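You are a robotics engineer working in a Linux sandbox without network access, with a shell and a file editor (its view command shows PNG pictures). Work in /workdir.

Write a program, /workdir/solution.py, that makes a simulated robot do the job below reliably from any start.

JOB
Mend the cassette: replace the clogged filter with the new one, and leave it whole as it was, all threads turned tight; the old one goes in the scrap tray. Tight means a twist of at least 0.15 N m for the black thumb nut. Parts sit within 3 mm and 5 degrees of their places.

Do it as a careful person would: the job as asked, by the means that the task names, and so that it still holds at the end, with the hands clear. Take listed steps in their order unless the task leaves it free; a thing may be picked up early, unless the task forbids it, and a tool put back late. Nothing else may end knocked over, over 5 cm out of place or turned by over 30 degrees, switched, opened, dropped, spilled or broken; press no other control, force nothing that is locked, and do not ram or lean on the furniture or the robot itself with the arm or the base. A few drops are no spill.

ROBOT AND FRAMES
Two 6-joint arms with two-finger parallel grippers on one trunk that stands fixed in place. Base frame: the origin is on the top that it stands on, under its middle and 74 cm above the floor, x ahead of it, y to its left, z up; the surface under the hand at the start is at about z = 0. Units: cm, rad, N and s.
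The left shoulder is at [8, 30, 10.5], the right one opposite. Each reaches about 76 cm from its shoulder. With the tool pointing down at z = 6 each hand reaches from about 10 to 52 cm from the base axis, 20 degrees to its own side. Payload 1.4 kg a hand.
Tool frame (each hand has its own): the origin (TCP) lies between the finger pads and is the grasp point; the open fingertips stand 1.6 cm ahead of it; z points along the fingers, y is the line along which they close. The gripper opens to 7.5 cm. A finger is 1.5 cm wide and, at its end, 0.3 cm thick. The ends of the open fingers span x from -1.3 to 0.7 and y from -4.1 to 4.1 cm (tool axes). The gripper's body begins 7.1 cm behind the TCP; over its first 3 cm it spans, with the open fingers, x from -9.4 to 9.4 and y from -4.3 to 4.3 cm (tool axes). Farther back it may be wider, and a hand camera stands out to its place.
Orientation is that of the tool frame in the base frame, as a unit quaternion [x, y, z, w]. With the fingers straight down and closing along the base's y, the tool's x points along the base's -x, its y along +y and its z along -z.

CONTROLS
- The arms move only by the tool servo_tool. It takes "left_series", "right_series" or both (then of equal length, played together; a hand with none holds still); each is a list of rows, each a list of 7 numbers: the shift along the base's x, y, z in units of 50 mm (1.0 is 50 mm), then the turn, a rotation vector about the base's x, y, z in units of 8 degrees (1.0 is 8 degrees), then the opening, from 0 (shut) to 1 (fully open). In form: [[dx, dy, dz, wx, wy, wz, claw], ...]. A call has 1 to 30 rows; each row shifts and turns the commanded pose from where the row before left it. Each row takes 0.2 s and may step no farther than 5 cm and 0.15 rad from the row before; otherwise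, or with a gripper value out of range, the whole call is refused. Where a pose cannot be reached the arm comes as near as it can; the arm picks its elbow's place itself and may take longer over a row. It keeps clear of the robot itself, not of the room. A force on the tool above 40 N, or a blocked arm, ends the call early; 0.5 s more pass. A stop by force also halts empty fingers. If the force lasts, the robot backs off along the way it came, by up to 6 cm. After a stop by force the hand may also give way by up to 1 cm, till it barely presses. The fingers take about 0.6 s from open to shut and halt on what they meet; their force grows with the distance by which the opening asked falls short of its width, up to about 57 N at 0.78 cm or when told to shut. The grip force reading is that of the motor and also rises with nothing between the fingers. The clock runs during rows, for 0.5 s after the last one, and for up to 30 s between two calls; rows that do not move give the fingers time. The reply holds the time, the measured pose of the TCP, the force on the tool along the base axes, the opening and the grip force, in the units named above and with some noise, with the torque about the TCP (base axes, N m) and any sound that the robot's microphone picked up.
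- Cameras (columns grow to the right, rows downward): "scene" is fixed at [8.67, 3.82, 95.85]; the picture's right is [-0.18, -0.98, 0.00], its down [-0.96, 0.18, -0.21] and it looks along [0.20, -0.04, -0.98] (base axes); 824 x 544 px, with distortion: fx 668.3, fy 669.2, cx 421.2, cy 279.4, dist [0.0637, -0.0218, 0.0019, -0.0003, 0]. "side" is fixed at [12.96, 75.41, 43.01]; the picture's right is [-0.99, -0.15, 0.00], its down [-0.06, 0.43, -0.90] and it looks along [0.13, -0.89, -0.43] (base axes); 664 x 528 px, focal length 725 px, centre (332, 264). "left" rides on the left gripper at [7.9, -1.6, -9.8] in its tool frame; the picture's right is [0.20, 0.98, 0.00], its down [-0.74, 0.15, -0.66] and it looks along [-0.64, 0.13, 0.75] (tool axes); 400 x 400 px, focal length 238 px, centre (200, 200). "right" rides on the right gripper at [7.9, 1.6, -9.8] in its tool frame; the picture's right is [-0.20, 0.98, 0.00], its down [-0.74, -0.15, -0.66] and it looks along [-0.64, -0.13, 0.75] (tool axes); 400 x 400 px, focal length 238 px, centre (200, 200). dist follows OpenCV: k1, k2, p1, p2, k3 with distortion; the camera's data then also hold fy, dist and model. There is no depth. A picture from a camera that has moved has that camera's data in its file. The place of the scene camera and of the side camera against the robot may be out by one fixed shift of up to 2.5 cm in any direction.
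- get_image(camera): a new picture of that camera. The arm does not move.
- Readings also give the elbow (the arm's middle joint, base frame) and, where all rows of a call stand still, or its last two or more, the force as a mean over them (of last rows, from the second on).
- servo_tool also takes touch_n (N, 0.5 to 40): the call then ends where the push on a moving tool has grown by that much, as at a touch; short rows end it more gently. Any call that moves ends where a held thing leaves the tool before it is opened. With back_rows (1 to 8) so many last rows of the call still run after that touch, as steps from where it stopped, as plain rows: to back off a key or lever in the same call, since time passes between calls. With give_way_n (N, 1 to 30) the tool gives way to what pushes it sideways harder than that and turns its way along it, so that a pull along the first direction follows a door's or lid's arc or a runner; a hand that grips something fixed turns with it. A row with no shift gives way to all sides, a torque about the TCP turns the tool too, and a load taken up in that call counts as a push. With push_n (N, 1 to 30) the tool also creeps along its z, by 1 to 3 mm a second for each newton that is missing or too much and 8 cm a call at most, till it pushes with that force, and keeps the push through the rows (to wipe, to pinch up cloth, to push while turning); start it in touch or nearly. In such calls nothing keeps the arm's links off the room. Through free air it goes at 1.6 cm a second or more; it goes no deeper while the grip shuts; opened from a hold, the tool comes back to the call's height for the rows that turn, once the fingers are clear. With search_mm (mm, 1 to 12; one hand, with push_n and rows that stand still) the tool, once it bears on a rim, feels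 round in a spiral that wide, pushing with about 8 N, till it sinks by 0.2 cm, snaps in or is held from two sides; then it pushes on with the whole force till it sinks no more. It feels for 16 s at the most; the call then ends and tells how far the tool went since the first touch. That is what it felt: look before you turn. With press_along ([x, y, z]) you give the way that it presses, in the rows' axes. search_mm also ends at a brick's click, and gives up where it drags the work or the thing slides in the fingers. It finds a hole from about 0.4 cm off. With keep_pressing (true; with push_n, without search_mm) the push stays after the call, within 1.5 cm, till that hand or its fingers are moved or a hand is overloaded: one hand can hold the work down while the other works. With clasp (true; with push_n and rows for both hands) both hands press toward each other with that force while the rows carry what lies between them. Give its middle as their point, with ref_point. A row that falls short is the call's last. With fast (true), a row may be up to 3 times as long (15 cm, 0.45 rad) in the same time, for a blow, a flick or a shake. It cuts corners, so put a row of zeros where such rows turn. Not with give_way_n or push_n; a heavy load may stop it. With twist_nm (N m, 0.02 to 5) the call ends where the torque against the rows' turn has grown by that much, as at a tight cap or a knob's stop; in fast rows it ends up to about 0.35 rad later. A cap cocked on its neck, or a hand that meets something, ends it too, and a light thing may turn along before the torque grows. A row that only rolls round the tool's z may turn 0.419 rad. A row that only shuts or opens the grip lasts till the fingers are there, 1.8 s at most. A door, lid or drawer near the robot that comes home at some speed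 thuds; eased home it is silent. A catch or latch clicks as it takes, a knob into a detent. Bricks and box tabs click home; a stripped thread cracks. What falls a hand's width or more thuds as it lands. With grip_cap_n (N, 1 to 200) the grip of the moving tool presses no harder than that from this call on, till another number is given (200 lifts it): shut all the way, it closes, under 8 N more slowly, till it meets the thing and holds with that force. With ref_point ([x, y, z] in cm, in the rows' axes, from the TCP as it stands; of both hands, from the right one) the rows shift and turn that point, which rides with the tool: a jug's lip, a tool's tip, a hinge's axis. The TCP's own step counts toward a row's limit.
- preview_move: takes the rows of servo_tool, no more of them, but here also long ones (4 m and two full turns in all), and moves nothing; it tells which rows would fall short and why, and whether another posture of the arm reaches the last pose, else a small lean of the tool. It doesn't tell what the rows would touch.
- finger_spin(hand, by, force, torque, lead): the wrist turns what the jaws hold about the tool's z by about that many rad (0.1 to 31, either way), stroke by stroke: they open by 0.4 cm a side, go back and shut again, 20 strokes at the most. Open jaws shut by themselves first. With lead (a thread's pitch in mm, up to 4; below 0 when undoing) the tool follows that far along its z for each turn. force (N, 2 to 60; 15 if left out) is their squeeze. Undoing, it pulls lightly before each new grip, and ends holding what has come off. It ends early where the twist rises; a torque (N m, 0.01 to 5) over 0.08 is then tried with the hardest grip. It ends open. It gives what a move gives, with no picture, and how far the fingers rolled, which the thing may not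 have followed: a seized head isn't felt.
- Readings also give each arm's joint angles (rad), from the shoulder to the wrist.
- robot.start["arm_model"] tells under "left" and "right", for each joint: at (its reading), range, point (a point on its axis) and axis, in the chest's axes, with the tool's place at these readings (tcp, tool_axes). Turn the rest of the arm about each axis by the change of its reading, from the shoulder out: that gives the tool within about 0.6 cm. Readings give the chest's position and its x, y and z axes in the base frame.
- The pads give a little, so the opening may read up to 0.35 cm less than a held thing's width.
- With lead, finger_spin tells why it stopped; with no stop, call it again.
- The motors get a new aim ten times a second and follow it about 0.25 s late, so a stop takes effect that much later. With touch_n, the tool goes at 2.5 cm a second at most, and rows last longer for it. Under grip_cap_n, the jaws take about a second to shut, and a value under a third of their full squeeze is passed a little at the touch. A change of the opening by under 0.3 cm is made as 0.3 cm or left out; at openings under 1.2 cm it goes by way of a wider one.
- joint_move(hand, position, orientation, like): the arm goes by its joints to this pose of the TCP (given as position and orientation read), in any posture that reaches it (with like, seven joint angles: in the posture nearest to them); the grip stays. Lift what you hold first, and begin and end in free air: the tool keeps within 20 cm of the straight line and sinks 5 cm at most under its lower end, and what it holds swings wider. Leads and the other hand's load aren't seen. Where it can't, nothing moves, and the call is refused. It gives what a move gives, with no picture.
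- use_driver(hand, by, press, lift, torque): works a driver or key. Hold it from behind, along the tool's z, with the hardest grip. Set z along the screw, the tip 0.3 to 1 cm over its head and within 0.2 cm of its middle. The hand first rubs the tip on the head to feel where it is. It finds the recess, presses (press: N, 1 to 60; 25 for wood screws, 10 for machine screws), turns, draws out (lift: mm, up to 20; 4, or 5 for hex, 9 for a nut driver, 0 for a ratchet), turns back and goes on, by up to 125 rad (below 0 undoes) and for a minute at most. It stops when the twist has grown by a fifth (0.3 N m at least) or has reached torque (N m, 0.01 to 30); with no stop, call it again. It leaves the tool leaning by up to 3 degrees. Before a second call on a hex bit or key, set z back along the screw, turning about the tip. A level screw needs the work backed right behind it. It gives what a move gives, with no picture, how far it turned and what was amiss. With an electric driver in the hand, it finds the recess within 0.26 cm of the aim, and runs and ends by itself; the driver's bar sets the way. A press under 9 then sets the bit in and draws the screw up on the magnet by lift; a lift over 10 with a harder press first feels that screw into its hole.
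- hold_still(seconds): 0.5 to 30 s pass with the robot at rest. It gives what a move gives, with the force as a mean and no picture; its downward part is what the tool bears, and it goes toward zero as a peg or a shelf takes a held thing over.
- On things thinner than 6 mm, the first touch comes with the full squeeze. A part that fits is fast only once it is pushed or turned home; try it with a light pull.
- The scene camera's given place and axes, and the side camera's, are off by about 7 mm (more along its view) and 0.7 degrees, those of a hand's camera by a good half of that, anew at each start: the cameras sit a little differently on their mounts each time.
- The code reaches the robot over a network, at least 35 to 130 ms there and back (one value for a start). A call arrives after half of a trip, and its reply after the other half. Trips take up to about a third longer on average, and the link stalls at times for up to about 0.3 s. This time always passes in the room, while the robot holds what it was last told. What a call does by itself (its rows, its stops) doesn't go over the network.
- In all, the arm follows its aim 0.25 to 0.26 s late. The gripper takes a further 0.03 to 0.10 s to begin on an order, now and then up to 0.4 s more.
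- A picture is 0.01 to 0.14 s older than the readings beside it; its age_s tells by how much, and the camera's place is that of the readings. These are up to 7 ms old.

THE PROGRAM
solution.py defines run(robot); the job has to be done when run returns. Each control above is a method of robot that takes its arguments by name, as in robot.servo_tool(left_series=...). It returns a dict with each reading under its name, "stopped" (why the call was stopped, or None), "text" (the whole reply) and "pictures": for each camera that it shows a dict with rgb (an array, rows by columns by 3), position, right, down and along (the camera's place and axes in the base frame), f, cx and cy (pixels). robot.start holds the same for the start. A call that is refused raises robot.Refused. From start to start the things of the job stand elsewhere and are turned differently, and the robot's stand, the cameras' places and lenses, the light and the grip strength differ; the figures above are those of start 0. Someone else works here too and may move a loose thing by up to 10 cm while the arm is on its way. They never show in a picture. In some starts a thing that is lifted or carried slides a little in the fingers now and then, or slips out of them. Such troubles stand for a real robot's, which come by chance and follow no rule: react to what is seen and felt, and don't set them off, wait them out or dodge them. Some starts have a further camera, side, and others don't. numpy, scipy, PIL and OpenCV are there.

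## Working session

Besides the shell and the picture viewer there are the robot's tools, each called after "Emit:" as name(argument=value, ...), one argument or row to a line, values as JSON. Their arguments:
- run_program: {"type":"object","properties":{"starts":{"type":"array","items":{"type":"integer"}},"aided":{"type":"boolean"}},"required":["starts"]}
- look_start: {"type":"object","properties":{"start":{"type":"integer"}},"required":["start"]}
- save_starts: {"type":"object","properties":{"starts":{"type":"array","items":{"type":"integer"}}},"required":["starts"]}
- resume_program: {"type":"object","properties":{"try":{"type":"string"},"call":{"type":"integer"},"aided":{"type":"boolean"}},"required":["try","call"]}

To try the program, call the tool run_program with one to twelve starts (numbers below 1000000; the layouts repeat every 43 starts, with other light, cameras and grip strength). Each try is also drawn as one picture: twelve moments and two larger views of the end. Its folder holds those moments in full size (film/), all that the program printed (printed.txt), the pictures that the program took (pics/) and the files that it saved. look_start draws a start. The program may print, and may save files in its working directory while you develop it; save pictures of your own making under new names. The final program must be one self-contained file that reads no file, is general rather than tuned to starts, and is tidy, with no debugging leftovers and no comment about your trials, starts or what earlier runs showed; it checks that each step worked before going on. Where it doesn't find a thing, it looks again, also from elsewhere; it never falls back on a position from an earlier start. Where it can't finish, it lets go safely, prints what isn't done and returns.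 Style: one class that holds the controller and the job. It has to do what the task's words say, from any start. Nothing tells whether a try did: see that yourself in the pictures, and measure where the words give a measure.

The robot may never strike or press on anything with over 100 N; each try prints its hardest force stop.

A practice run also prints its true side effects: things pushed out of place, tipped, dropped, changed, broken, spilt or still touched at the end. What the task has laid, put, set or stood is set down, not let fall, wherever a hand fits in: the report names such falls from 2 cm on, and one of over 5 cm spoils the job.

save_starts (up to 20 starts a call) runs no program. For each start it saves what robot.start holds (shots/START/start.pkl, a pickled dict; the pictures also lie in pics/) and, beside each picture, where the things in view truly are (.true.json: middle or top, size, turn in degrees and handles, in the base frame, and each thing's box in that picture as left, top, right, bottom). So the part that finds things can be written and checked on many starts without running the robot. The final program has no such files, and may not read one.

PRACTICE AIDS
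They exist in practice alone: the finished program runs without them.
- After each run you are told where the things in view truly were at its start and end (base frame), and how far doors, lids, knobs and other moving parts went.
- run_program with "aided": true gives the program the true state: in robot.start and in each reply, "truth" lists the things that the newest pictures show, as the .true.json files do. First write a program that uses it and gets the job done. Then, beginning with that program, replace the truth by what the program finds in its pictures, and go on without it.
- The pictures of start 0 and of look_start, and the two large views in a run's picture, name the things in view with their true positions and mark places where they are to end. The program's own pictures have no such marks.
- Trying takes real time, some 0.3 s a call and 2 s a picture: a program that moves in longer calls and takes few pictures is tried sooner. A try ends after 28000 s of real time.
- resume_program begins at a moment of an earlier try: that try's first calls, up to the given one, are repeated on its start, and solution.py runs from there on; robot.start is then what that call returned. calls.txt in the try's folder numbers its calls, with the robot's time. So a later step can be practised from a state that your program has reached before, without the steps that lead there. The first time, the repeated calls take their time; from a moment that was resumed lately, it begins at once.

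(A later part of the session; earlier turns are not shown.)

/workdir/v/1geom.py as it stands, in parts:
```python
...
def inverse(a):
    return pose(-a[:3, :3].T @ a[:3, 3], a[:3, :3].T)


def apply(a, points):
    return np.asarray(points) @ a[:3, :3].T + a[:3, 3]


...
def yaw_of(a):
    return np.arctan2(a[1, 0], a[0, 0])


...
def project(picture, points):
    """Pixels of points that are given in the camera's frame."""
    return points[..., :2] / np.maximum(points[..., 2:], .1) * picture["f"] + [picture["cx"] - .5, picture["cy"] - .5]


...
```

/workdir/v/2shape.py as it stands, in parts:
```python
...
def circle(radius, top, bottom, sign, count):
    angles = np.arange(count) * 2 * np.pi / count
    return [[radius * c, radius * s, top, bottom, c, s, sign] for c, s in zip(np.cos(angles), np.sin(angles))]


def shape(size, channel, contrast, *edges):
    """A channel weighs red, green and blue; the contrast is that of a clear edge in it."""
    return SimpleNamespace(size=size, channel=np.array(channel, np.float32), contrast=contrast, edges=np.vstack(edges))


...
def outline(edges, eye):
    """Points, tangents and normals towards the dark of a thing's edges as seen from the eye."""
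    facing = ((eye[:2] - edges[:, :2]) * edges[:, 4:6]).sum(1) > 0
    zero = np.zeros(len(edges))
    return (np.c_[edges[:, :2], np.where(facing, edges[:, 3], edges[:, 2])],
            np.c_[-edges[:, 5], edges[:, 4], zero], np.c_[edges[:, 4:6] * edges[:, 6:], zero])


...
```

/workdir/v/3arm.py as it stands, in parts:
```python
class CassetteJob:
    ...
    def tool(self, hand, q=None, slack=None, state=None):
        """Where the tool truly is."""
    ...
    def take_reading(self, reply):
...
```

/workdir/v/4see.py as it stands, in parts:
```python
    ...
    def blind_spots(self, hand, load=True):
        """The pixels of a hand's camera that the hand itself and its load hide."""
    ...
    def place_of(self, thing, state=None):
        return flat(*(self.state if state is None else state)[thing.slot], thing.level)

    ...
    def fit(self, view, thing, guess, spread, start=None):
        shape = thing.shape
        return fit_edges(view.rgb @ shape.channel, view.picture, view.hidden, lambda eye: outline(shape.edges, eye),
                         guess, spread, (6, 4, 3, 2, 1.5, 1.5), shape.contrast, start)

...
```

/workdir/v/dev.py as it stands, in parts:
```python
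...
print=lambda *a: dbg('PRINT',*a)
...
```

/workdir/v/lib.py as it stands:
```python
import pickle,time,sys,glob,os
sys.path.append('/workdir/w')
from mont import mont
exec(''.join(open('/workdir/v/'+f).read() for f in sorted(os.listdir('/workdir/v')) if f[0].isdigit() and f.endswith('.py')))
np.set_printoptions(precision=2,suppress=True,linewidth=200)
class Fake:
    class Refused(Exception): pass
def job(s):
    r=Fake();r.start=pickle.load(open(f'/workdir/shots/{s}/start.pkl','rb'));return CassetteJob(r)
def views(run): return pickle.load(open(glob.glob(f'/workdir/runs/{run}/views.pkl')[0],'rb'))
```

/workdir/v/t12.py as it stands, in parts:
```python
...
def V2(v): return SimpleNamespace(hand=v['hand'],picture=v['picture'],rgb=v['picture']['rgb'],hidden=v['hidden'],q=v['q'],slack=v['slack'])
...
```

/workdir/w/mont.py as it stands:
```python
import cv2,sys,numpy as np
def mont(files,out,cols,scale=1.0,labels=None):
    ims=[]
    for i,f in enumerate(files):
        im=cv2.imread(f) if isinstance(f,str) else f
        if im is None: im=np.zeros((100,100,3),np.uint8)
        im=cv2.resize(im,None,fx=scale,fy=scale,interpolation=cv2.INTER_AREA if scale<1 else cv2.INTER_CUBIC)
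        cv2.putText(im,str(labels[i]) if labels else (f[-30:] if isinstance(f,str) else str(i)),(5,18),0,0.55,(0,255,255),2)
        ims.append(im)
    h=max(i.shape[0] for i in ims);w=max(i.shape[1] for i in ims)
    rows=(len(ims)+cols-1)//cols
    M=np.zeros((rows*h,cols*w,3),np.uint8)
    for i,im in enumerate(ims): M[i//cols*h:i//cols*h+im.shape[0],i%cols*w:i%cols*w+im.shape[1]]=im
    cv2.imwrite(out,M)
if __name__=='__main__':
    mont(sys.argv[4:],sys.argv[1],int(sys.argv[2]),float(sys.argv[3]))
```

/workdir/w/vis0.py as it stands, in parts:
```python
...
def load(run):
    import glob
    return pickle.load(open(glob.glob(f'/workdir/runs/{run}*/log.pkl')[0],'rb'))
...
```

```bash
cd /workdir; cut -c1-170 runs/025_start0/dbg.txt | head -130; echo; grep -v "^ *recognise" runs/025_start21/dbg.txt | cut -c1-170 | tail -n +22 | head -50
```

```text
search grille .. @ 0 0.00
 locate right grille @ 5 7.60
     learn 2 shown 1.00 share 0.98 u 1 [ 1.13  1.16  0.12  1.62 -1.32  1.93]
  recognise view grille -> 0.86
locate right grille 3 @ 8 14.70
    learn 3 shown 1.00 share 0.98 u 18 [ 0.15 -0.06 -0.03 -0.08 -0.12 -0.02]
 recognise view grille -> 1.02
    learn 4 shown 0.93 share 0.97 u 5 [-0.24 -0.31 -0.01 -0.03 -0.02 -0.14]
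 recognise view grille -> 0.58
    learn 5 shown 1.00 share 0.89 u 2 [ 0.06 -0.05 -0.05 -0.33  0.08 -0.04]
 recognise view grille -> 0.14
locate left grille 3 @ 14 26.10
    learn 6 shown 1.00 share 0.98 u 1 [-0.52 -0.85  0.25 -1.8   0.07 -0.12]
 recognise view grille -> 0.18
    learn 7 shown 1.00 share 0.97 u 2 [-0.12 -0.08  0.   -0.06  0.23  0.09]
 recognise view grille -> 0.11
    learn 8 shown 1.00 share 0.98 u 2 [ 0.06  0.02 -0.02  0.14 -0.21  0.1 ]
 recognise view grille -> 0.09
search new filter .. @ 54 86.30
 locate left new filter @ 54 86.30
     learn 25 shown 1.00 share 1.00 u 0 [ 0.02  0.08  0.06  0.02  0.05 -0.04]
  recognise view new filter -> 0.12
search tray .. @ 57 90.50
 locate right tray @ 57 90.50
     learn 26 shown 1.00 share 0.99 u 1 [ 0.   -0.08 -0.04  0.13 -0.02 -0.  ]
  recognise view tray -> 0.10
MARK known call 60 t 98.50
{'grille': array([26.97,  0.14, 67.7 ]), 'tray': array([ 33.22, -22.24,  -4.14]), 'new filter': array([31.56, 24.5 , 29.56])} [np.float64(60.5), 43.5]
find grille @ 60 98.50
 locate left grille @ 60 98.50
     learn 27 shown 1.00 share 0.98 u 1 [ 0.02 -0.01  0.01 -0.05 -0.08 -0.04]
  recognise view grille -> 0.01
work_place  -> [26.97  0.14  1.18]
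locate left grille 3 @ 63 107.40
    learn 28 shown 1.00 share 0.99 u 2 [-0.02 -0.04 -0.01 -0.08 -0.02 -0.01]
 recognise view grille -> 0.01
    learn 29 shown 1.00 share 0.97 u 3 [ 0.05  0.07 -0.03  0.11 -0.06 -0.02]
 recognise view grille -> 0.02
    learn 30 shown 1.00 share 0.98 u 3 [-0.04 -0.06  0.01 -0.08  0.01  0.1 ]
 recognise view grille -> 0.06
locate right grille 3 @ 69 116.40
    learn 31 shown 1.00 share 0.99 u 3 [-0.07 -0.09 -0.04  0.09  0.17 -0.06]
 recognise view grille -> 0.02
    learn 32 shown 0.93 share 0.97 u 5 [ 0.08  0.07  0.04  0.   -0.15 -0.  ]
 recognise view grille -> 0.06
    learn 33 shown 1.00 share 0.88 u 2 [ 0.01  0.03 -0.04 -0.21  0.02  0.03]
 recognise view grille -> 0.00
MARK ready call 76 t 134.80
unscrew left 2.60 @ 76 134.80
 clamp right 2.60 @ 76 134.80
     learn 34 shown 0.53 share 0.97 u 2 [ 0.04  0.03 -0.    0.02  0.14  0.05]
  recognise view grille -> 0.01
  grasp right [ 23.19  -9.13   6.15 121.69] 2.60 30 @ 80 145.80
   settle right [ 23.19  -9.13   7.65 121.69] 0.20 -> 0.05
   descend right [ 23.19  -9.13   6.15 121.69] 0.40 -> -0.08
   settle right [ 23.19  -9.13   6.15 121.69] 0.15 -> 0.03
    learn 35 shown 0.60 share 1.00 u 1 [ 0.01 -0.02 -0.05 -0.02 -0.07 -0.  ]
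 recognise view grille -> 0.01
 grasp left [ 30.73   9.39   6.15 140.19] 2.60 200 @ 90 163.00
  settle left [ 30.73   9.39   7.65 140.19] 0.20 -> 0.14
  descend left [ 30.73   9.39   6.15 140.19] 0.40 -> -0.11
  settle left [ 30.73   9.39   6.15 140.19] 0.15 -> 0.11
 stroke_range left -> [-2.09  2.09]
 settle left [ 30.73   9.39   6.77 140.69] 0.10 -> 0.02
   grasp 36 False [0. 0. 0. 0. 0. 0.]
 descend left [ 30.73   9.39   6.77 140.69] -> 0.06
PRINT Trying again: the left nut has not come off.
unscrew left 2.60 @ 150 307.00
 clamp right 2.60 @ 150 307.00
    learn 37 shown 0.60 share 1.00 u 25 [ 0.01 -0.06  0.01 -0.16 -0.03 -1.25]
 recognise view grille -> 0.03
 grasp left [ 30.76   9.39   6.83 140.21] 2.60 200 @ 153 308.80
  settle left [ 30.76   9.39   8.33 140.21] 0.20 -> 0.15
  descend left [ 30.76   9.39   6.83 140.21] 0.40 -> 0.07
  settle left [ 30.76   9.39   6.83 140.21] 0.15 -> 0.05
 stroke_range left -> [-2.09  2.09]
PRINT Trying again: the left hand lost its nut.
unscrew left 2.60 @ 167 333.70
 clamp right 2.60 @ 167 333.70
    learn 38 shown 0.60 share 0.99 u 3 [ 0.   -0.    0.02 -0.38  0.03  0.  ]
 recognise view grille -> 1.45
    learn 39 shown 0.57 share 1.00 u 5 [-0.04 -0.06 -0.   -0.26 -0.06 -0.02]
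 recognise view grille -> 0.04
 grasp left [ 32.14   9.69   6.87 142.15] 2.60 200 @ 172 341.40
  settle left [ 32.14   9.69   8.37 142.15] 0.20 -> 0.16
  descend left [ 32.14   9.69   6.87 142.15] 0.40 -> 0.20
  settle left [ 32.14   9.69   6.87 142.15] 0.15 -> 0.09
 stroke_range left -> [-2.09  2.09]
 settle left [ 32.14   9.69   6.77 142.67] 0.10 -> 0.09
   grasp 40 False [0. 0. 0. 0. 0. 0.]
 descend left [ 32.14   9.69   6.77 142.67] -> 0.73
PRINT Trying again: the left nut has not come off.
unscrew left 2.60 @ 198 395.30
 clamp right 2.60 @ 198 395.30
    learn 41 shown 0.53 share 0.96 u 6 [-0.   -0.   -0.13  0.26 -0.03 -0.  ]
 recognise view grille -> 0.52
 grasp left [ 32.06   9.33   6.97 141.57] 2.60 200 @ 201 397.10
  settle left [ 32.06   9.33   8.47 141.57] 0.20 -> 0.15
  descend left [ 32.06   9.33   6.97 141.57] 0.40 -> -0.10
  settle left [ 32.06   9.33   6.97 141.57] 0.15 -> 0.12
PRINT Trying again: the left hand did not get its grip.
unscrew left 2.60 @ 212 414.70
 clamp right 2.60 @ 212 414.70
    learn 42 shown 0.57 share 0.98 u 14 [-0.13 -0.04  0.06 -0.01  0.07  0.1 ]
 recognise view grille -> 0.06
 grasp left [ 32.04   9.28   6.97 141.48] 2.60 200 @ 215 416.50
  settle left [ 32.04   9.28   8.47 141.48] 0.20 -> 0.12
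  descend left [ 32.04   9.28   6.97 141.48] 0.40 -> 0.10
  settle left [ 32.04   9.28   6.97 141.48] 0.15 -> 0.05
Traceback (most recent call last):
  File "solution.py", line 1320, in run
    try: exp(x)
         ~~~^^^
  File "solution.py", line 1331, in exp
    x.persist(x.unscrew,h,w);x.mark('off '+h);x.let_go(OTHER[h],w)
    ~~~~~~~~~^^^^^^^^^^^^^^^
  File "solution.py", line 890, in persist
    return step(*arguments)
  File "solution.py", line 1311, in f
    try: r=getattr(CassetteJob,name)(s,*a,**k)
           ~~~~~~~~~~~~~~~~~~~~~~~~~^^^^^^^^^^
  File "solution.py", line 1162, in unscrew
    self.grasp(hand, self.at_stud(hand, 0, NUT_GRIP + self.undone[hand] * PITCH / (2 * np.pi)), 2.6, 200)
    ~~~~~~~~~~^^^^^^^^^^^^^^^^^^^^^^^^^^^^^^^^^^^^^^^^^^^^^^^^^^^^^^^^^^^^^^^^^^^^^^^^^^^^^^^^^^^^^^^^^^^
  File "solution.py", line 1311, in f
    try: r=getattr(CassetteJob,name)(s,*a,**k)
           ~~~~~~~~~~~~~~~~~~~~~~~~~^^^^^^^^^^
  File "solution.py", line 941, in grasp
    raise Trouble(f"the {hand} hand did not get its grip")
<run_path>.Trouble: the left hand did not get its grip

     learn 29 shown 1.00 share 0.98 u 3 [ 0.02 -0.04 -0.05 -0.13  0.07  0.09]
work_place  -> [23.   10.   -1.74]
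shift_cassette [23.   10.   -1.74] @ 67 104.70
    learn 30 shown 0.93 share 0.98 u 4 [ 0.05  0.07  0.03 -0.12 -0.04 -0.  ]
 grasp left [ 23.95  14.     3.8  133.31] 5.60 40 @ 70 107.00
  settle left [ 23.95  14.     5.3  133.31] 0.20 -> 0.15
  descend left [ 23.95  14.     3.8  133.31] 0.40 -> -0.03
  settle left [ 23.95  14.     3.8  133.31] 0.15 -> 0.07
 descend left [23.05 10.07  3.7  80.87] -> 0.10
 find grille left @ 82 128.10
  locate left grille @ 82 128.10
      learn 31 shown 1.00 share 0.98 u 1 [-0.02 -0.07 -0.04 -0.15 -0.03  0.01]
locate left grille 3 @ 84 129.50
    learn 32 shown 1.00 share 0.98 u 1 [-0.01 -0.02 -0.01 -0.08 -0.01  0.05]
    learn 33 shown 1.00 share 0.97 u 1 [ 0.01  0.05  0.01  0.03 -0.04  0.02]
    learn 34 shown 0.99 share 0.98 u 5 [-0.11  0.01 -0.03 -0.08  0.33 -0.01]
locate right grille 3 @ 90 137.90
    learn 35 shown 1.00 share 0.98 u 3 [ 0.08 -0.05 -0.01 -0.02  0.18  0.07]
    learn 36 shown 1.00 share 0.97 u 2 [-0.07 -0.01  0.04 -0.03  0.17 -0.06]
    learn 37 shown 1.00 share 0.85 u 5 [ 0.09  0.09 -0.01  0.34  0.   -0.06]
MARK ready call 98 t 157.20
unscrew left 2.60 @ 98 157.20
 clamp right 2.60 @ 98 157.20
     learn 38 shown 0.51 share 0.97 u 3 [-0.06 -0.04 -0.04 -0.   -0.06  0.12]
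  grasp right [ 21.65   0.12   6.15 133.7 ] 2.60 30 @ 102 169.40
   settle right [ 21.65   0.12   7.65 133.7 ] 0.20 -> 0.09
   descend right [ 21.65   0.12   6.15 133.7 ] 0.40 -> -0.05
   settle right [ 21.65   0.12   6.15 133.7 ] 0.15 -> 0.06
    learn 39 shown 0.69 share 0.86 u 11 [-1.23  0.01  0.04  0.   -0.18  0.1 ]
 grasp left [ 24.79  20.19   6.15 152.44] 2.60 200 @ 111 183.10
  settle left [ 24.79  20.19   7.65 152.44] 0.20 -> 0.18
  descend left [ 24.79  20.19   6.15 152.44] 0.40 -> 1.09
PRINT Trying again: the left hand did not get its grip.
unscrew left 2.60 @ 119 194.20
 clamp right 2.60 @ 119 194.20
    learn 40 shown 0.58 share 0.86 u 3 [-0.03 -0.02 -0.02 -0.06 -0.05 -0.11]
 grasp left [ 24.81  20.19   6.15 152.47] 2.60 200 @ 122 195.90
  settle left [ 24.81  20.19   7.65 152.47] 0.20 -> 0.12
  descend left [ 24.81  20.19   6.15 152.47] 0.40 -> 1.10
PRINT Trying again: the left hand did not get its grip.
unscrew left 2.60 @ 133 213.40
 clamp right 2.60 @ 133 213.40
    learn 41 shown 0.57 share 0.85 u 6 [ 0.01 -0.05 -0.   -0.02  0.   -0.17]
 grasp left [ 24.83  20.19   6.15 152.48] 2.60 200 @ 136 215.10
  settle left [ 24.83  20.19   7.65 152.48] 0.20 -> 0.12
  descend left [ 24.83  20.19   6.15 152.48] 0.40 -> 1.10
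PRINT Trying again: the left hand did not get its grip.
unscrew left 2.60 @ 148 234.80
 clamp right 2.60 @ 148 234.80
    learn 42 shown 0.57 share 0.85 u 2 [-0.01  0.02  0.   -0.05 -0.14  0.07]
```

```bash
cd /workdir/v; cat > ov.py <<'E'
from t12 import *
def overlay(x,v,n,T=None,spread=None,crop=None,k=2):
    w=V2(v);g=x.things[n];x.state=v['state'].copy();g.level=v['levels'][n]
    if T is None: T=inverse(v['eye'])@x.place_of(g)
    f=x.fit(w,g,T,np.diag([.15,.15,.05,.005,.005,.01])**2 if spread is None else spread)
    im=cv2.resize(w.rgb[...,::-1],None,fx=k,fy=k,interpolation=cv2.INTER_CUBIC)
    pts=project(w.picture,apply(f.pose,outline(g.shape.edges,inverse(f.pose)[:3,3])[0]))*k+(k-1)/2
    for p,sh,m in zip(pts,f.shown,f.matched): cv2.circle(im,tuple(np.rint(p).astype(int)),2 if sh else 1,(255,200,0) if not sh else (0,255,0) if m else (0,0,255),-1)
    print(n,'shown %.2f share %.2f'%(f.shown.mean(),f.share),f.change*[1,1,1,57,57,57])
    return im[:290*k] if crop is None else im[crop[1]*k:crop[3]*k,crop[0]*k:crop[2]*k]
def inhand(x,v,n,**k):
    x.arms[v['hand']].held=None;x.reading=dict(x.reading);x.reading[v['hand']+'_finger_gap']=v['gap']
    v=dict(v,hidden=x.blind_spots(v['hand'],False)>0)
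    return overlay(x,v,n,inverse(v['eye'])@v['tool']@v['grasp'],**k)
E
cat > t16.py <<'E'
from ov import *
x=job(21);V=views('025_start21');ims=[overlay(x,V[i],'grille') for i in (37,39)]
x=job(0);V=views('025_start0');ims+=[overlay(x,V[5],'grille'),inhand(x,V[36],'left nut',crop=(110,110,310,255),k=4)]
mont(ims,'m0.png',2,.9)
E
python3 t16.py
```

```text
grille shown 1.00 share 0.85 [ 0.09  0.09 -0.01  0.42  0.05 -0.08]
grille shown 0.62 share 1.00 [ 0.08  0.02  0.04 -0.08 -0.25  0.01]
grille shown 1.00 share 0.89 [ 0.06 -0.05 -0.05 -0.35  0.07 -0.04]
left nut shown 0.46 share 0.36 [-0.09 -0.01 -0.01  0.   -0.   -0.  ]
```

View /workdir/v/m0.png

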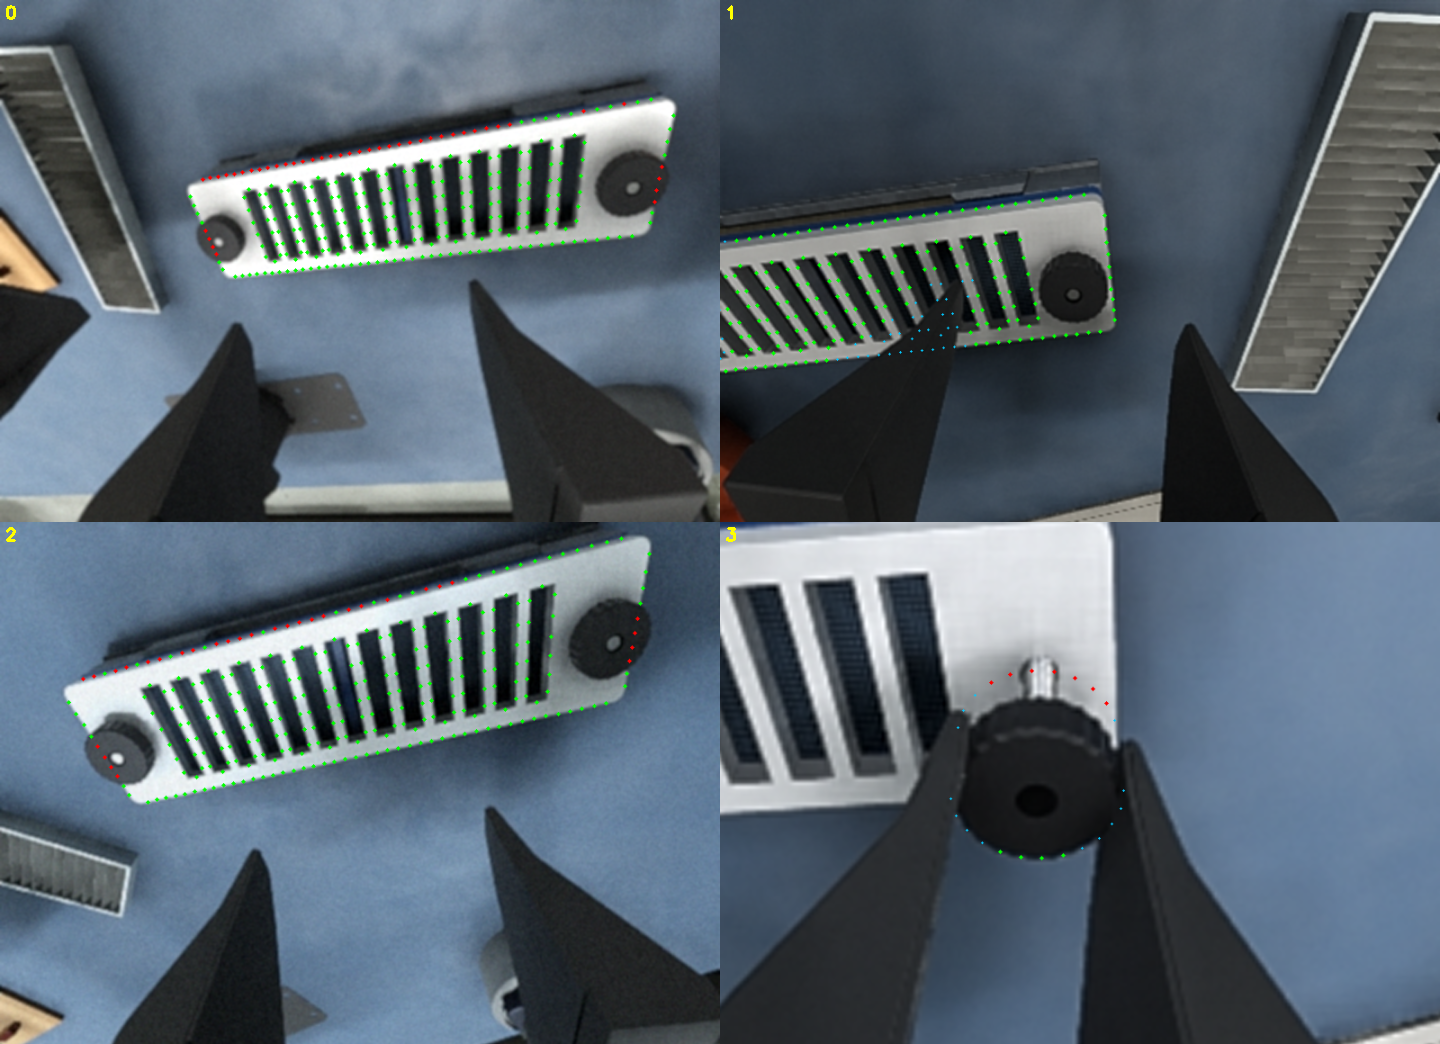

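```bash
cd /workdir/v; cat > cl.py <<'E'
from lib import *
run,a,b,h=sys.argv[1],int(sys.argv[2]),int(sys.argv[3]),sys.argv[4]
x=job(int(run.split('start')[1])%43);C=[c for c in pickle.load(open(f'/workdir/runs/{run}/calls.pkl','rb')) if c[0]!='preview_move']
V=views(run);off=int(sys.argv[5]) if len(sys.argv)>5 else 0
for i,(n,k,o) in enumerate(C,1+off):
    x.take_reading(o)
    if a<=i<=b and n=='servo_tool':
        x.state=([v for v in V if v['n']<=i] or V)[-1]['state'];T=x.tool(h)
        print(i,o['time_s'],len(k.get(h+'_series',[])),T[:3,3],np.degrees(T[:2,2]).round(1),'%.0f'%np.degrees(yaw_of(-T)),'F',np.array(o[h+'_contact_force']).round(),'Tz',o[h+'_wrist_torque'][2],'gap',o[h+'_finger_gap'],o[h+'_finger_force'],o['stopped'] or '')
E
python3 cl.py 025_start0 96 112 left;  python3 cl.py 025_start0 141 167 left
```

```text
Traceback (most recent call last):
  File "/workdir/v/cl.py", line 6, in <module>
    x.take_reading(o)
    ~~~~~~~~~~~~~~^^^
  File "<string>", line 359, in take_reading
KeyError: 'left_joint angles'
Traceback (most recent call last):
  File "/workdir/v/cl.py", line 6, in <module>
    x.take_reading(o)
    ~~~~~~~~~~~~~~^^^
  File "<string>", line 359, in take_reading
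KeyError: 'left_joint angles'
```

```bash
cd /workdir/v; sed -i 's/^    x.take_reading(o)/    if n=="servo_tool": x.take_reading(o)/' cl.py; python3 cl.py 025_start0 96 112 left;  python3 cl.py 025_start0 141 167 left
```

```text
96 173.8 2 [30.69  9.37  6.1 ] [0.1 0.1] -40 F [ 1. -1. -0.] Tz -0.03 gap 2.35 57.2 
97 176.3 8 [30.77  9.14  6.09] [-0.4  0.3] 79 F [ 6. -4.  2.] Tz -0.11 gap 2.33 57.4 
98 178.4 2 [30.77  9.16  6.05] [-0.4  0.3] 79 F [ 1.  0. -0.] Tz 0.0 gap 4.22 0.0 
99 182.1 15 [30.99  9.64  5.95] [-0.3  0.5] -159 F [ 5. -7.  1.] Tz 0.09 gap 4.22 0.1 
100 183.9 2 [31.02  9.56  5.97] [-0.2  0.2] -159 F [ 2. -4. -0.] Tz 0.04 gap 2.45 27.2 
101 187.7 15 [30.85  9.17  6.04] [-0.5  0.1] 80 F [-1.  2. -4.] Tz -0.04 gap 2.42 28.0 
102 188.9 2 [30.88  9.13  6.16] [-0.3 -0.1] 80 F [ 3. -2. -1.] Tz -0.04 gap 4.22 0.0 
103 192.6 15 [31.01  9.53  6.03] [-0.2  0.4] -159 F [ 2. -4. -0.] Tz 0.14 gap 4.22 0.1 
104 194.4 2 [31.03  9.48  6.01] [-0.2  0.3] -160 F [ 3. -5. -0.] Tz 0.03 gap 2.5 26.6 
105 198.1 15 [30.8   9.09  6.12] [-0.4  0.2] 79 F [ 5. -3. -0.] Tz -0.07 gap 2.5 26.7 
106 199.7 2 [30.82  9.14  6.07] [-0.5  0.2] 79 F [0. 0. 1.] Tz 0.01 gap 4.2 0.1 
107 203.3 15 [31.15  9.3   6.24] [-0.1  0.2] -159 F [ 4. -5.  1.] Tz 0.11 gap 4.2 0.1 
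108 205.2 2 [31.03  9.4   6.15] [-0.2  0.2] -160 F [ 3. -3.  0.] Tz -0.01 gap 2.4 25.9 
109 208.8 15 [30.95  9.1   6.24] [-0.2 -0. ] 79 F [ 7. -5.  0.] Tz -0.07 gap 2.35 27.0 
110 210.4 2 [30.93  9.11  6.2 ] [-0.3  0. ] 79 F [ 0. -1.  0.] Tz 0.01 gap 4.15 0.0 
111 214.0 15 [30.93  9.48  6.13] [-0.3  0.1] -159 F [-1.  0.  0.] Tz 0.1 gap 4.15 0.1 
112 215.8 2 [30.99  9.45  6.13] [-0.1  0.1] -159 F [ 1. -2.  0.] Tz 0.04 gap 2.45 27.5 
141 292.1 8 [30.78  9.51  6.64] [-0.2  0.1] -39 F [-5.  5. -2.] Tz 0.05 gap 4.22 0.1 
142 294.5 8 [30.73  9.39  6.76] [ 0. -0.] -39 F [ 3. -3.  0.] Tz -0.1 gap 4.22 0.1 
143 296.7 2 [30.78  9.41  6.8 ] [0.1 0. ] -39 F [-0.  1. -0.] Tz -0.01 gap 2.38 16.9 
144 298.3 5 [30.89  9.28  8.69] [ 0.1 -0. ] -39 F [ 3. -2. -1.] Tz -0.09 gap 2.38 16.4 
146 302.5 17 [30.85  9.36  6.83] [ 0.2 -0. ] -39 F [ 1. -1. -0.] Tz 0.01 gap 2.38 16.6 
147 303.7 2 [30.84  9.37  6.84] [0.1 0. ] -39 F [-1.  0. -1.] Tz -0.02 gap 3.98 0.1 
148 304.9 3 [30.79  9.33  8.93] [-0.3  0.2] -40 F [ 0.  0. -3.] Tz 0.0 gap 3.98 0.1 
149 305.7 1 [30.83  9.32  8.95] [-0.1  0.1] -39 F [ 1. -0. -3.] Tz 0.04 gap 3.98 0.1 
150 307.0 2 [30.85  9.3   8.98] [-0. -0.] -39 F [ 1. -2. -0.] Tz -0.01 gap 7.47 0.0 
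151 308.0 2 [30.85  9.3   8.99] [-0. -0.] -39 F [ 1. -1. -0.] Tz 0.02 gap 7.47 0.1 
152 308.8 1 [30.77  9.41  8.82] [-0.2  0.2] -40 F [ 4. -2.  2.] Tz 0.05 gap 7.47 0.0 
154 310.1 2 [30.64  9.5   8.78] [-0.1  0.1] -40 F [ 4. -3.  2.] Tz 0.08 gap 3.98 0.1 
155 310.9 1 [30.78  9.47  8.89] [ 0.1 -0. ] -41 F [-2.  3. -2.] Tz 0.09 gap 3.98 0.0 
156 313.1 8 [30.81  9.43  8.33] [ 0.  -0.1] -41 F [-2.  0. -1.] Tz 0.05 gap 3.98 0.0 
157 315.9 11 [30.93  9.31  6.94] [ 0.1 -0.1] -41 F [-2.  1. -1.] Tz 0.0 gap 3.98 0.0 
158 318.2 8 [30.89  9.33  6.89] [-0. -0.] -41 F [ 1. -0.  1.] Tz 0.02 gap 3.98 0.0 
159 319.4 2 [30.91  9.4   6.87] [0.  0.2] -41 F [-1.  1.  1.] Tz 0.03 gap 2.33 56.7 
160 321.9 8 [29.35  9.78  6.84] [-2.   1.3] 74 F [5. 1. 2.] Tz -0.87 gap 2.45 57.3 
161 323.1 2 [30.12  9.44  6.8 ] [-0.9  0.6] 78 F [ 2. -1.  0.] Tz -0.12 gap 4.15 0.1 
162 326.7 15 [30.51  8.37  6.66] [-1.3 -2.2] -161 F [-1. -3.  1.] Tz 0.09 gap 4.15 0.1 
163 329.1 2 [30.55  8.91  6.62] [-0.9 -0.8] -161 F [ 2. -4.  1.] Tz 0.07 gap 0.0 1.7 
164 330.3 2 [30.57  8.94  6.62] [-0.8 -0.7] -161 F [ 2. -4.  2.] Tz -0.01 gap 4.0 0.0 
165 331.6 3 [30.59  8.92  8.71] [-0.6 -0.8] -161 F [-1.  0. -4.] Tz -0.03 gap 4.0 0.1 
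166 332.5 1 [30.66  8.91  8.8 ] [-0.3 -0.9] -161 F [ 1.  0. -2.] Tz -0.09 gap 4.0 0.0 
167 333.7 2 [30.7   8.93  8.91] [-0.1 -1. ] -161 F [ 2. -2. -0.] Tz -0.04 gap 7.5 0.1 
```

```bash
cd /workdir/v; cat > t16.py <<'E'
from ov import *
V=views('025_start0')
for i in (35,36,37,38,39,40): print(i,[(t['centre'],t['yaw'],t['tilt']) for t in V[i]['truth']['nuts']],V[i]['truth']['grille']['centre'],V[i]['truth']['grille']['yaw'])
mont([V[i]['picture']['rgb'][90:260,90:290,::-1].copy() for i in (35,36,37,38,39,40)],'m0.png',3,2.4)
E
python3 t16.py
```

```text
35 [([31.2, 9.3, 5.0], -112.0, 0), ([23.5, -9.2, 5.0], -113.0, 0)] [27.4, 0.0, 3.9] -112.0
36 [([31.5, 9.2, 7.4], 75.0, 1), ([23.5, -9.1, 5.0], -121.0, 0)] [27.5, 0.1, 3.9] -114.0
37 [([31.5, 9.2, 5.6], 74.0, 0), ([23.5, -9.1, 5.0], -121.0, 0)] [27.5, 0.1, 3.9] -114.0
38 [([32.8, 9.5, 5.6], 72.0, 1), ([24.1, -8.5, 5.0], -127.0, 1)] [28.5, 0.5, 3.9] -116.0
39 [([32.8, 9.5, 5.6], 72.0, 1), ([24.1, -8.5, 5.0], -127.0, 1)] [28.5, 0.5, 3.9] -116.0
40 [([32.9, 9.3, 7.4], -48.0, 1), ([23.8, -8.7, 5.0], -127.0, 0)] [28.3, 0.3, 3.9] -116.0
```

View /workdir/v/m0.png

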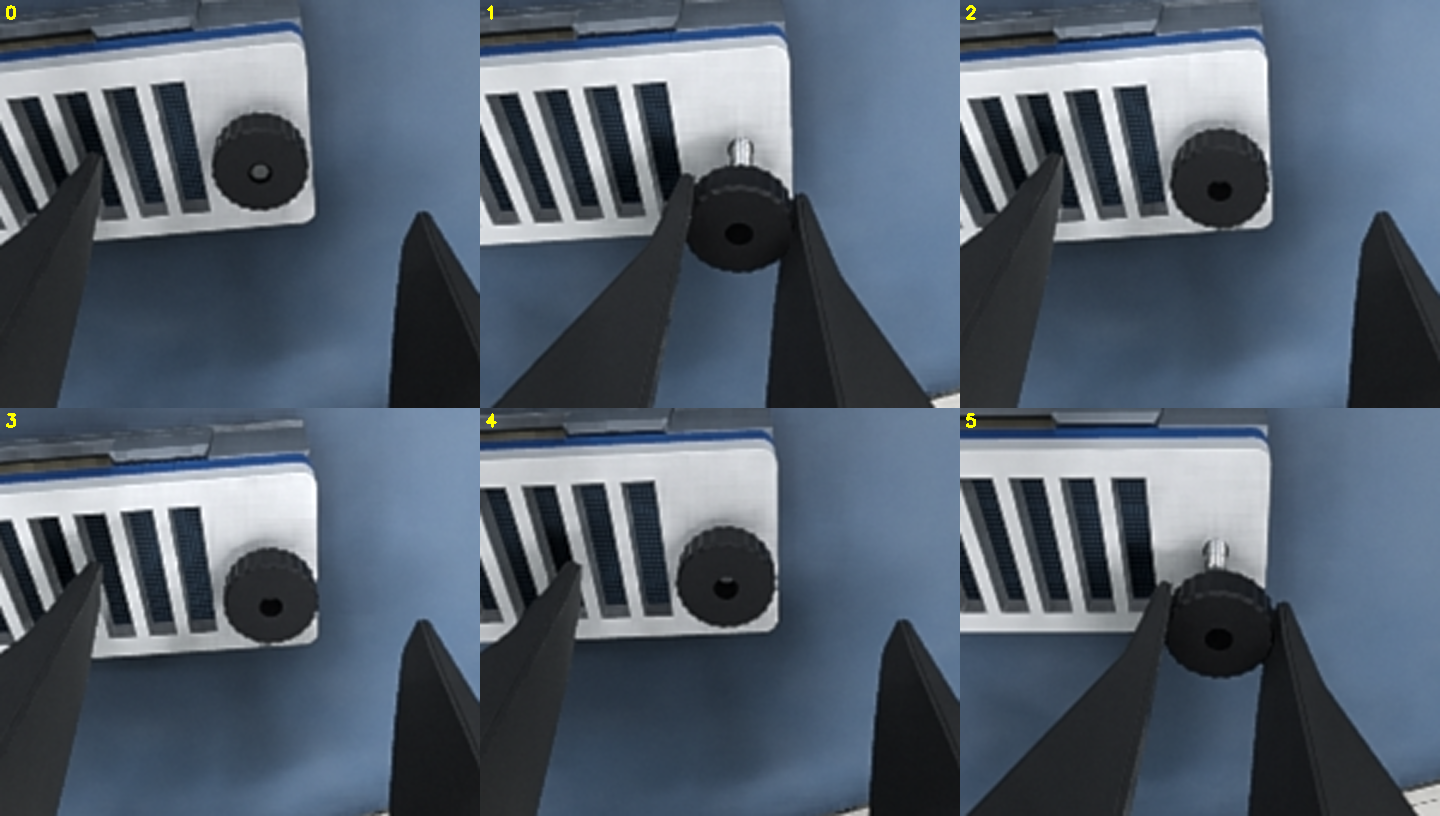

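```bash
cd /workdir/v; python3 cl.py 025_start0 125 140 left | awk 'NR%2==1'; python3 cl.py 025_start0 178 193 left; python3 - <<'E'
import pickle
C=[c for c in pickle.load(open('/workdir/runs/025_start0/calls.pkl','rb')) if c[0]!='preview_move']
print([(i,c[2]['right_contact_force'],c[2]['right_wrist_torque']) for i,c in enumerate(C,1) if i in(96,97,159,160)])
E
grep -n "" ../runs/011_start0/dbg.txt | cut -c1-150 | sed -n 12,30p
```

```text
125 251.4 15 [30.78  9.22  6.38] [-0.2  0.4] 80 F [ 6. -3.  0.] Tz -0.11 gap 2.45 26.1 
127 256.8 15 [30.87  9.55  6.35] [-0.3  0.3] -159 F [ 1. -2. -0.] Tz 0.1 gap 4.15 0.1 
129 262.4 15 [30.89  9.23  6.46] [-0.1  0.2] 80 F [ 9. -5. -1.] Tz -0.16 gap 2.48 27.2 
131 267.6 15 [31.02  9.45  6.6 ] [-0.3  0.1] -159 F [ 4. -7.  0.] Tz 0.08 gap 4.17 0.0 
133 273.1 15 [30.86  9.25  6.66] [-0.1  0.4] 80 F [ 2. -0.  0.] Tz -0.09 gap 2.35 26.9 
135 277.5 13 [31.05  9.54  6.58] [-0.3  0.1] -113 F [ 2. -1.  0.] Tz 0.04 gap 4.25 0.0 
137 282.7 13 [30.86  9.32  6.75] [-0.2  0.3] 80 F [ 7. -4.  0.] Tz -0.09 gap 2.48 26.7 
139 287.7 2 [30.94  9.42  6.82] [-0.1 -0.3] -40 F [-4.  3. -1.] Tz 0.08 gap 4.22 0.0 
178 353.6 12 [32.29  9.83  7.06] [ 0.2 -0.1] -38 F [ 2. -2.  1.] Tz 0.07 gap 4.0 0.0 
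179 355.8 8 [32.13  9.83  6.82] [-0.1  0.3] -38 F [-3.  3. -2.] Tz -0.02 gap 4.0 0.0 
180 358.0 8 [32.38  9.59  7.01] [ 0.4 -0.3] -38 F [-2.  2.  0.] Tz 0.02 gap 4.0 0.1 
181 360.2 8 [32.13  9.77  6.88] [-0.   0.1] -38 F [-2.  1. -0.] Tz 0.01 gap 4.0 0.1 
182 361.4 2 [32.1   9.69  6.88] [-0.1 -0.2] -38 F [ 3. -2.  1.] Tz 0.0 gap 2.33 56.9 
183 363.9 8 [32.14  9.31  6.81] [ 0.3 -0.4] 81 F [ 6. -4.  2.] Tz -0.12 gap 2.33 57.2 
184 365.5 2 [32.15  9.32  6.8 ] [ 0.3 -0.5] 81 F [-0. -1.  0.] Tz -0.03 gap 4.22 0.0 
185 369.1 15 [32.17  9.73  6.6 ] [-0.2  0. ] -157 F [ 4. -6.  1.] Tz 0.07 gap 4.22 0.0 
186 370.9 2 [32.12  9.75  6.58] [-0.2 -0.1] -157 F [ 1. -2. -0.] Tz -0.02 gap 2.48 26.9 
187 374.7 15 [32.13  9.44  6.9 ] [ 0.1 -0.1] 82 F [ 8. -2.  1.] Tz -0.13 gap 2.48 27.0 
188 378.5 16 [32.11  9.52  6.73] [ 0.3 -0.7] -37 F [-5.  3. -1.] Tz 0.12 gap 2.48 26.7 
189 380.5 2 [32.12  9.48  6.75] [ 0.3 -0.8] -37 F [0. 1. 1.] Tz 0.01 gap 4.17 0.0 
190 382.8 8 [32.09  9.69  6.88] [ 0.2 -0.1] -37 F [-5.  4. -2.] Tz -0.05 gap 4.17 0.2 
191 385.0 2 [32.    9.58  6.88] [-0.1 -0.5] -37 F [ 0.  0. -0.] Tz -0.01 gap 2.5 16.7 
192 386.7 5 [32.19  9.51  8.7 ] [ 0.1 -0.4] -37 F [-2.  1. -3.] Tz -0.03 gap 2.5 17.1 
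[(96, [-1.6, -2.7, -0.5], [0.16, -0.06, 0.01]), (97, [-1.5, -2.4, -0.6], [-0.07, 0.13, 0.06]), (159, [0.7, 0.5, 0.0], [0.0, 0.06, 0.05]), (160, [1.7, -1.4, 0.1], [0.11, 0.13, 0.06])]
12:look 141 143 0.16 dp [ 0.37  0.06 -0.17] [ -2.31  -0.68 -13.17] in W [ 9.78 -0.06  6.41] [-0.36 -0.04]
13:   truth [('casset', 26.8, -1.4, 2.8, -92.0, 0), ('black ', 22.1, 15.8, 0.7, 139.0, 0), ('black ', 26.4, -11.4, 5.2, 19.0, 0)]
14:             t=227.4 [ 26.25 -11.     6.68] z [-0.92  1.9 ] head -47.0 F [7.2 5.2 2.1] T [0.08 0.03 0.09] gap 3.85 0.0 None []
15:look 59 105 0.12 dp [ 0.21  0.32 -0.16] [ -2.52  -0.29 -14.46] in W [ 9.77 -0.15  6.52] [ 0.55 -0.33]
16:   truth [('casset', 26.8, -1.8, 2.8, -91.0, 0), ('black ', 22.1, 15.8, 0.7, 139.0, 0), ('black ', 26.6, -11.8, 5.3, -130.0, 0)]
17:             t=235.2 [ 26.34 -11.06   6.7 ] z [-0.72  2.42] head -45.9 F [ 3.2  1.2 -0.6] T [0.06 0.04 0.11] gap 3.88 0.1 None []
18:look 146 147 0.14 dp [ 0.36  0.53 -0.18] [ -2.37  -0.69 -15.07] in W [9.56 0.05 6.52] [-0.16  0.28]
19:   truth [('casset', 26.6, -1.9, 2.8, -90.0, 0), ('black ', 22.1, 15.8, 0.7, 139.0, 0), ('black ', 26.5, -11.9, 5.3, 81.0, 0)]
20:             t=243.1 [ 26.26 -11.51   6.73] z [-1.13  2.34] head -45.4 F [7.3 4.  2.1] T [-0.08  0.11  0.13] gap 3.9 0.2 None []
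21:look 146 146 0.16 dp [ 0.36  0.94 -0.21] [ -2.53  -0.78 -15.29] in W [ 9.62 -0.01  6.52] [ 0.06 -0.03]
22:   truth [('casset', 26.5, -2.3, 2.8, -90.0, 0), ('black ', 22.1, 15.8, 0.7, 139.0, 0), ('black ', 26.5, -12.3, 5.4, -68.0, 0)]
23:             t=251.1 [ 26.23 -12.08   6.91] z [-1.18  2.23] head -45.3 F [7.7 4.7 2. ] T [0.01 0.09 0.08] gap 3.85 0.0 None []
24:look 141 142 0.15 dp [ 0.43  1.17 -0.19] [ -2.4   -0.6  -16.14] in W [9.94 0.1  6.72] [ 0.04 -0.26]
25:   truth [('casset', 26.3, -2.6, 2.8, -89.0, 0), ('black ', 22.1, 15.8, 0.7, 139.0, 0), ('black ', 26.4, -12.6, 5.5, 142.0, 0)]
26:             t=258.3 [ 26.08 -12.08   6.89] z [-0.89  2.35] head -44.8 F [7.9 4.6 1.7] T [-0.12  0.06  0.05] gap 3.88 0.1 None []
27:look 141 142 0.17 dp [ 0.61  1.44 -0.18] [ -2.54  -0.65 -16.59] in W [9.68 0.06 6.71] [0.07 0.11]
28:   truth [('casset', 26.0, -2.8, 2.8, -89.0, 0), ('black ', 22.1, 15.8, 0.7, 139.0, 0), ('black ', 26.3, -12.8, 5.5, -7.0, 0)]
29:             t=265.4 [ 25.97 -12.39   7.02] z [-1.09  2.44] head -45.3 F [-0.6  0.7 -0.6] T [ 0.02 -0.08  0.07] gap 3.9 0.0 None []
30:look 141 142 0.19 dp [ 0.84  1.64 -0.15] [ -2.49  -0.84 -17.1 ] in W [9.75 0.21 6.87] [-0.11  0.11]
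```

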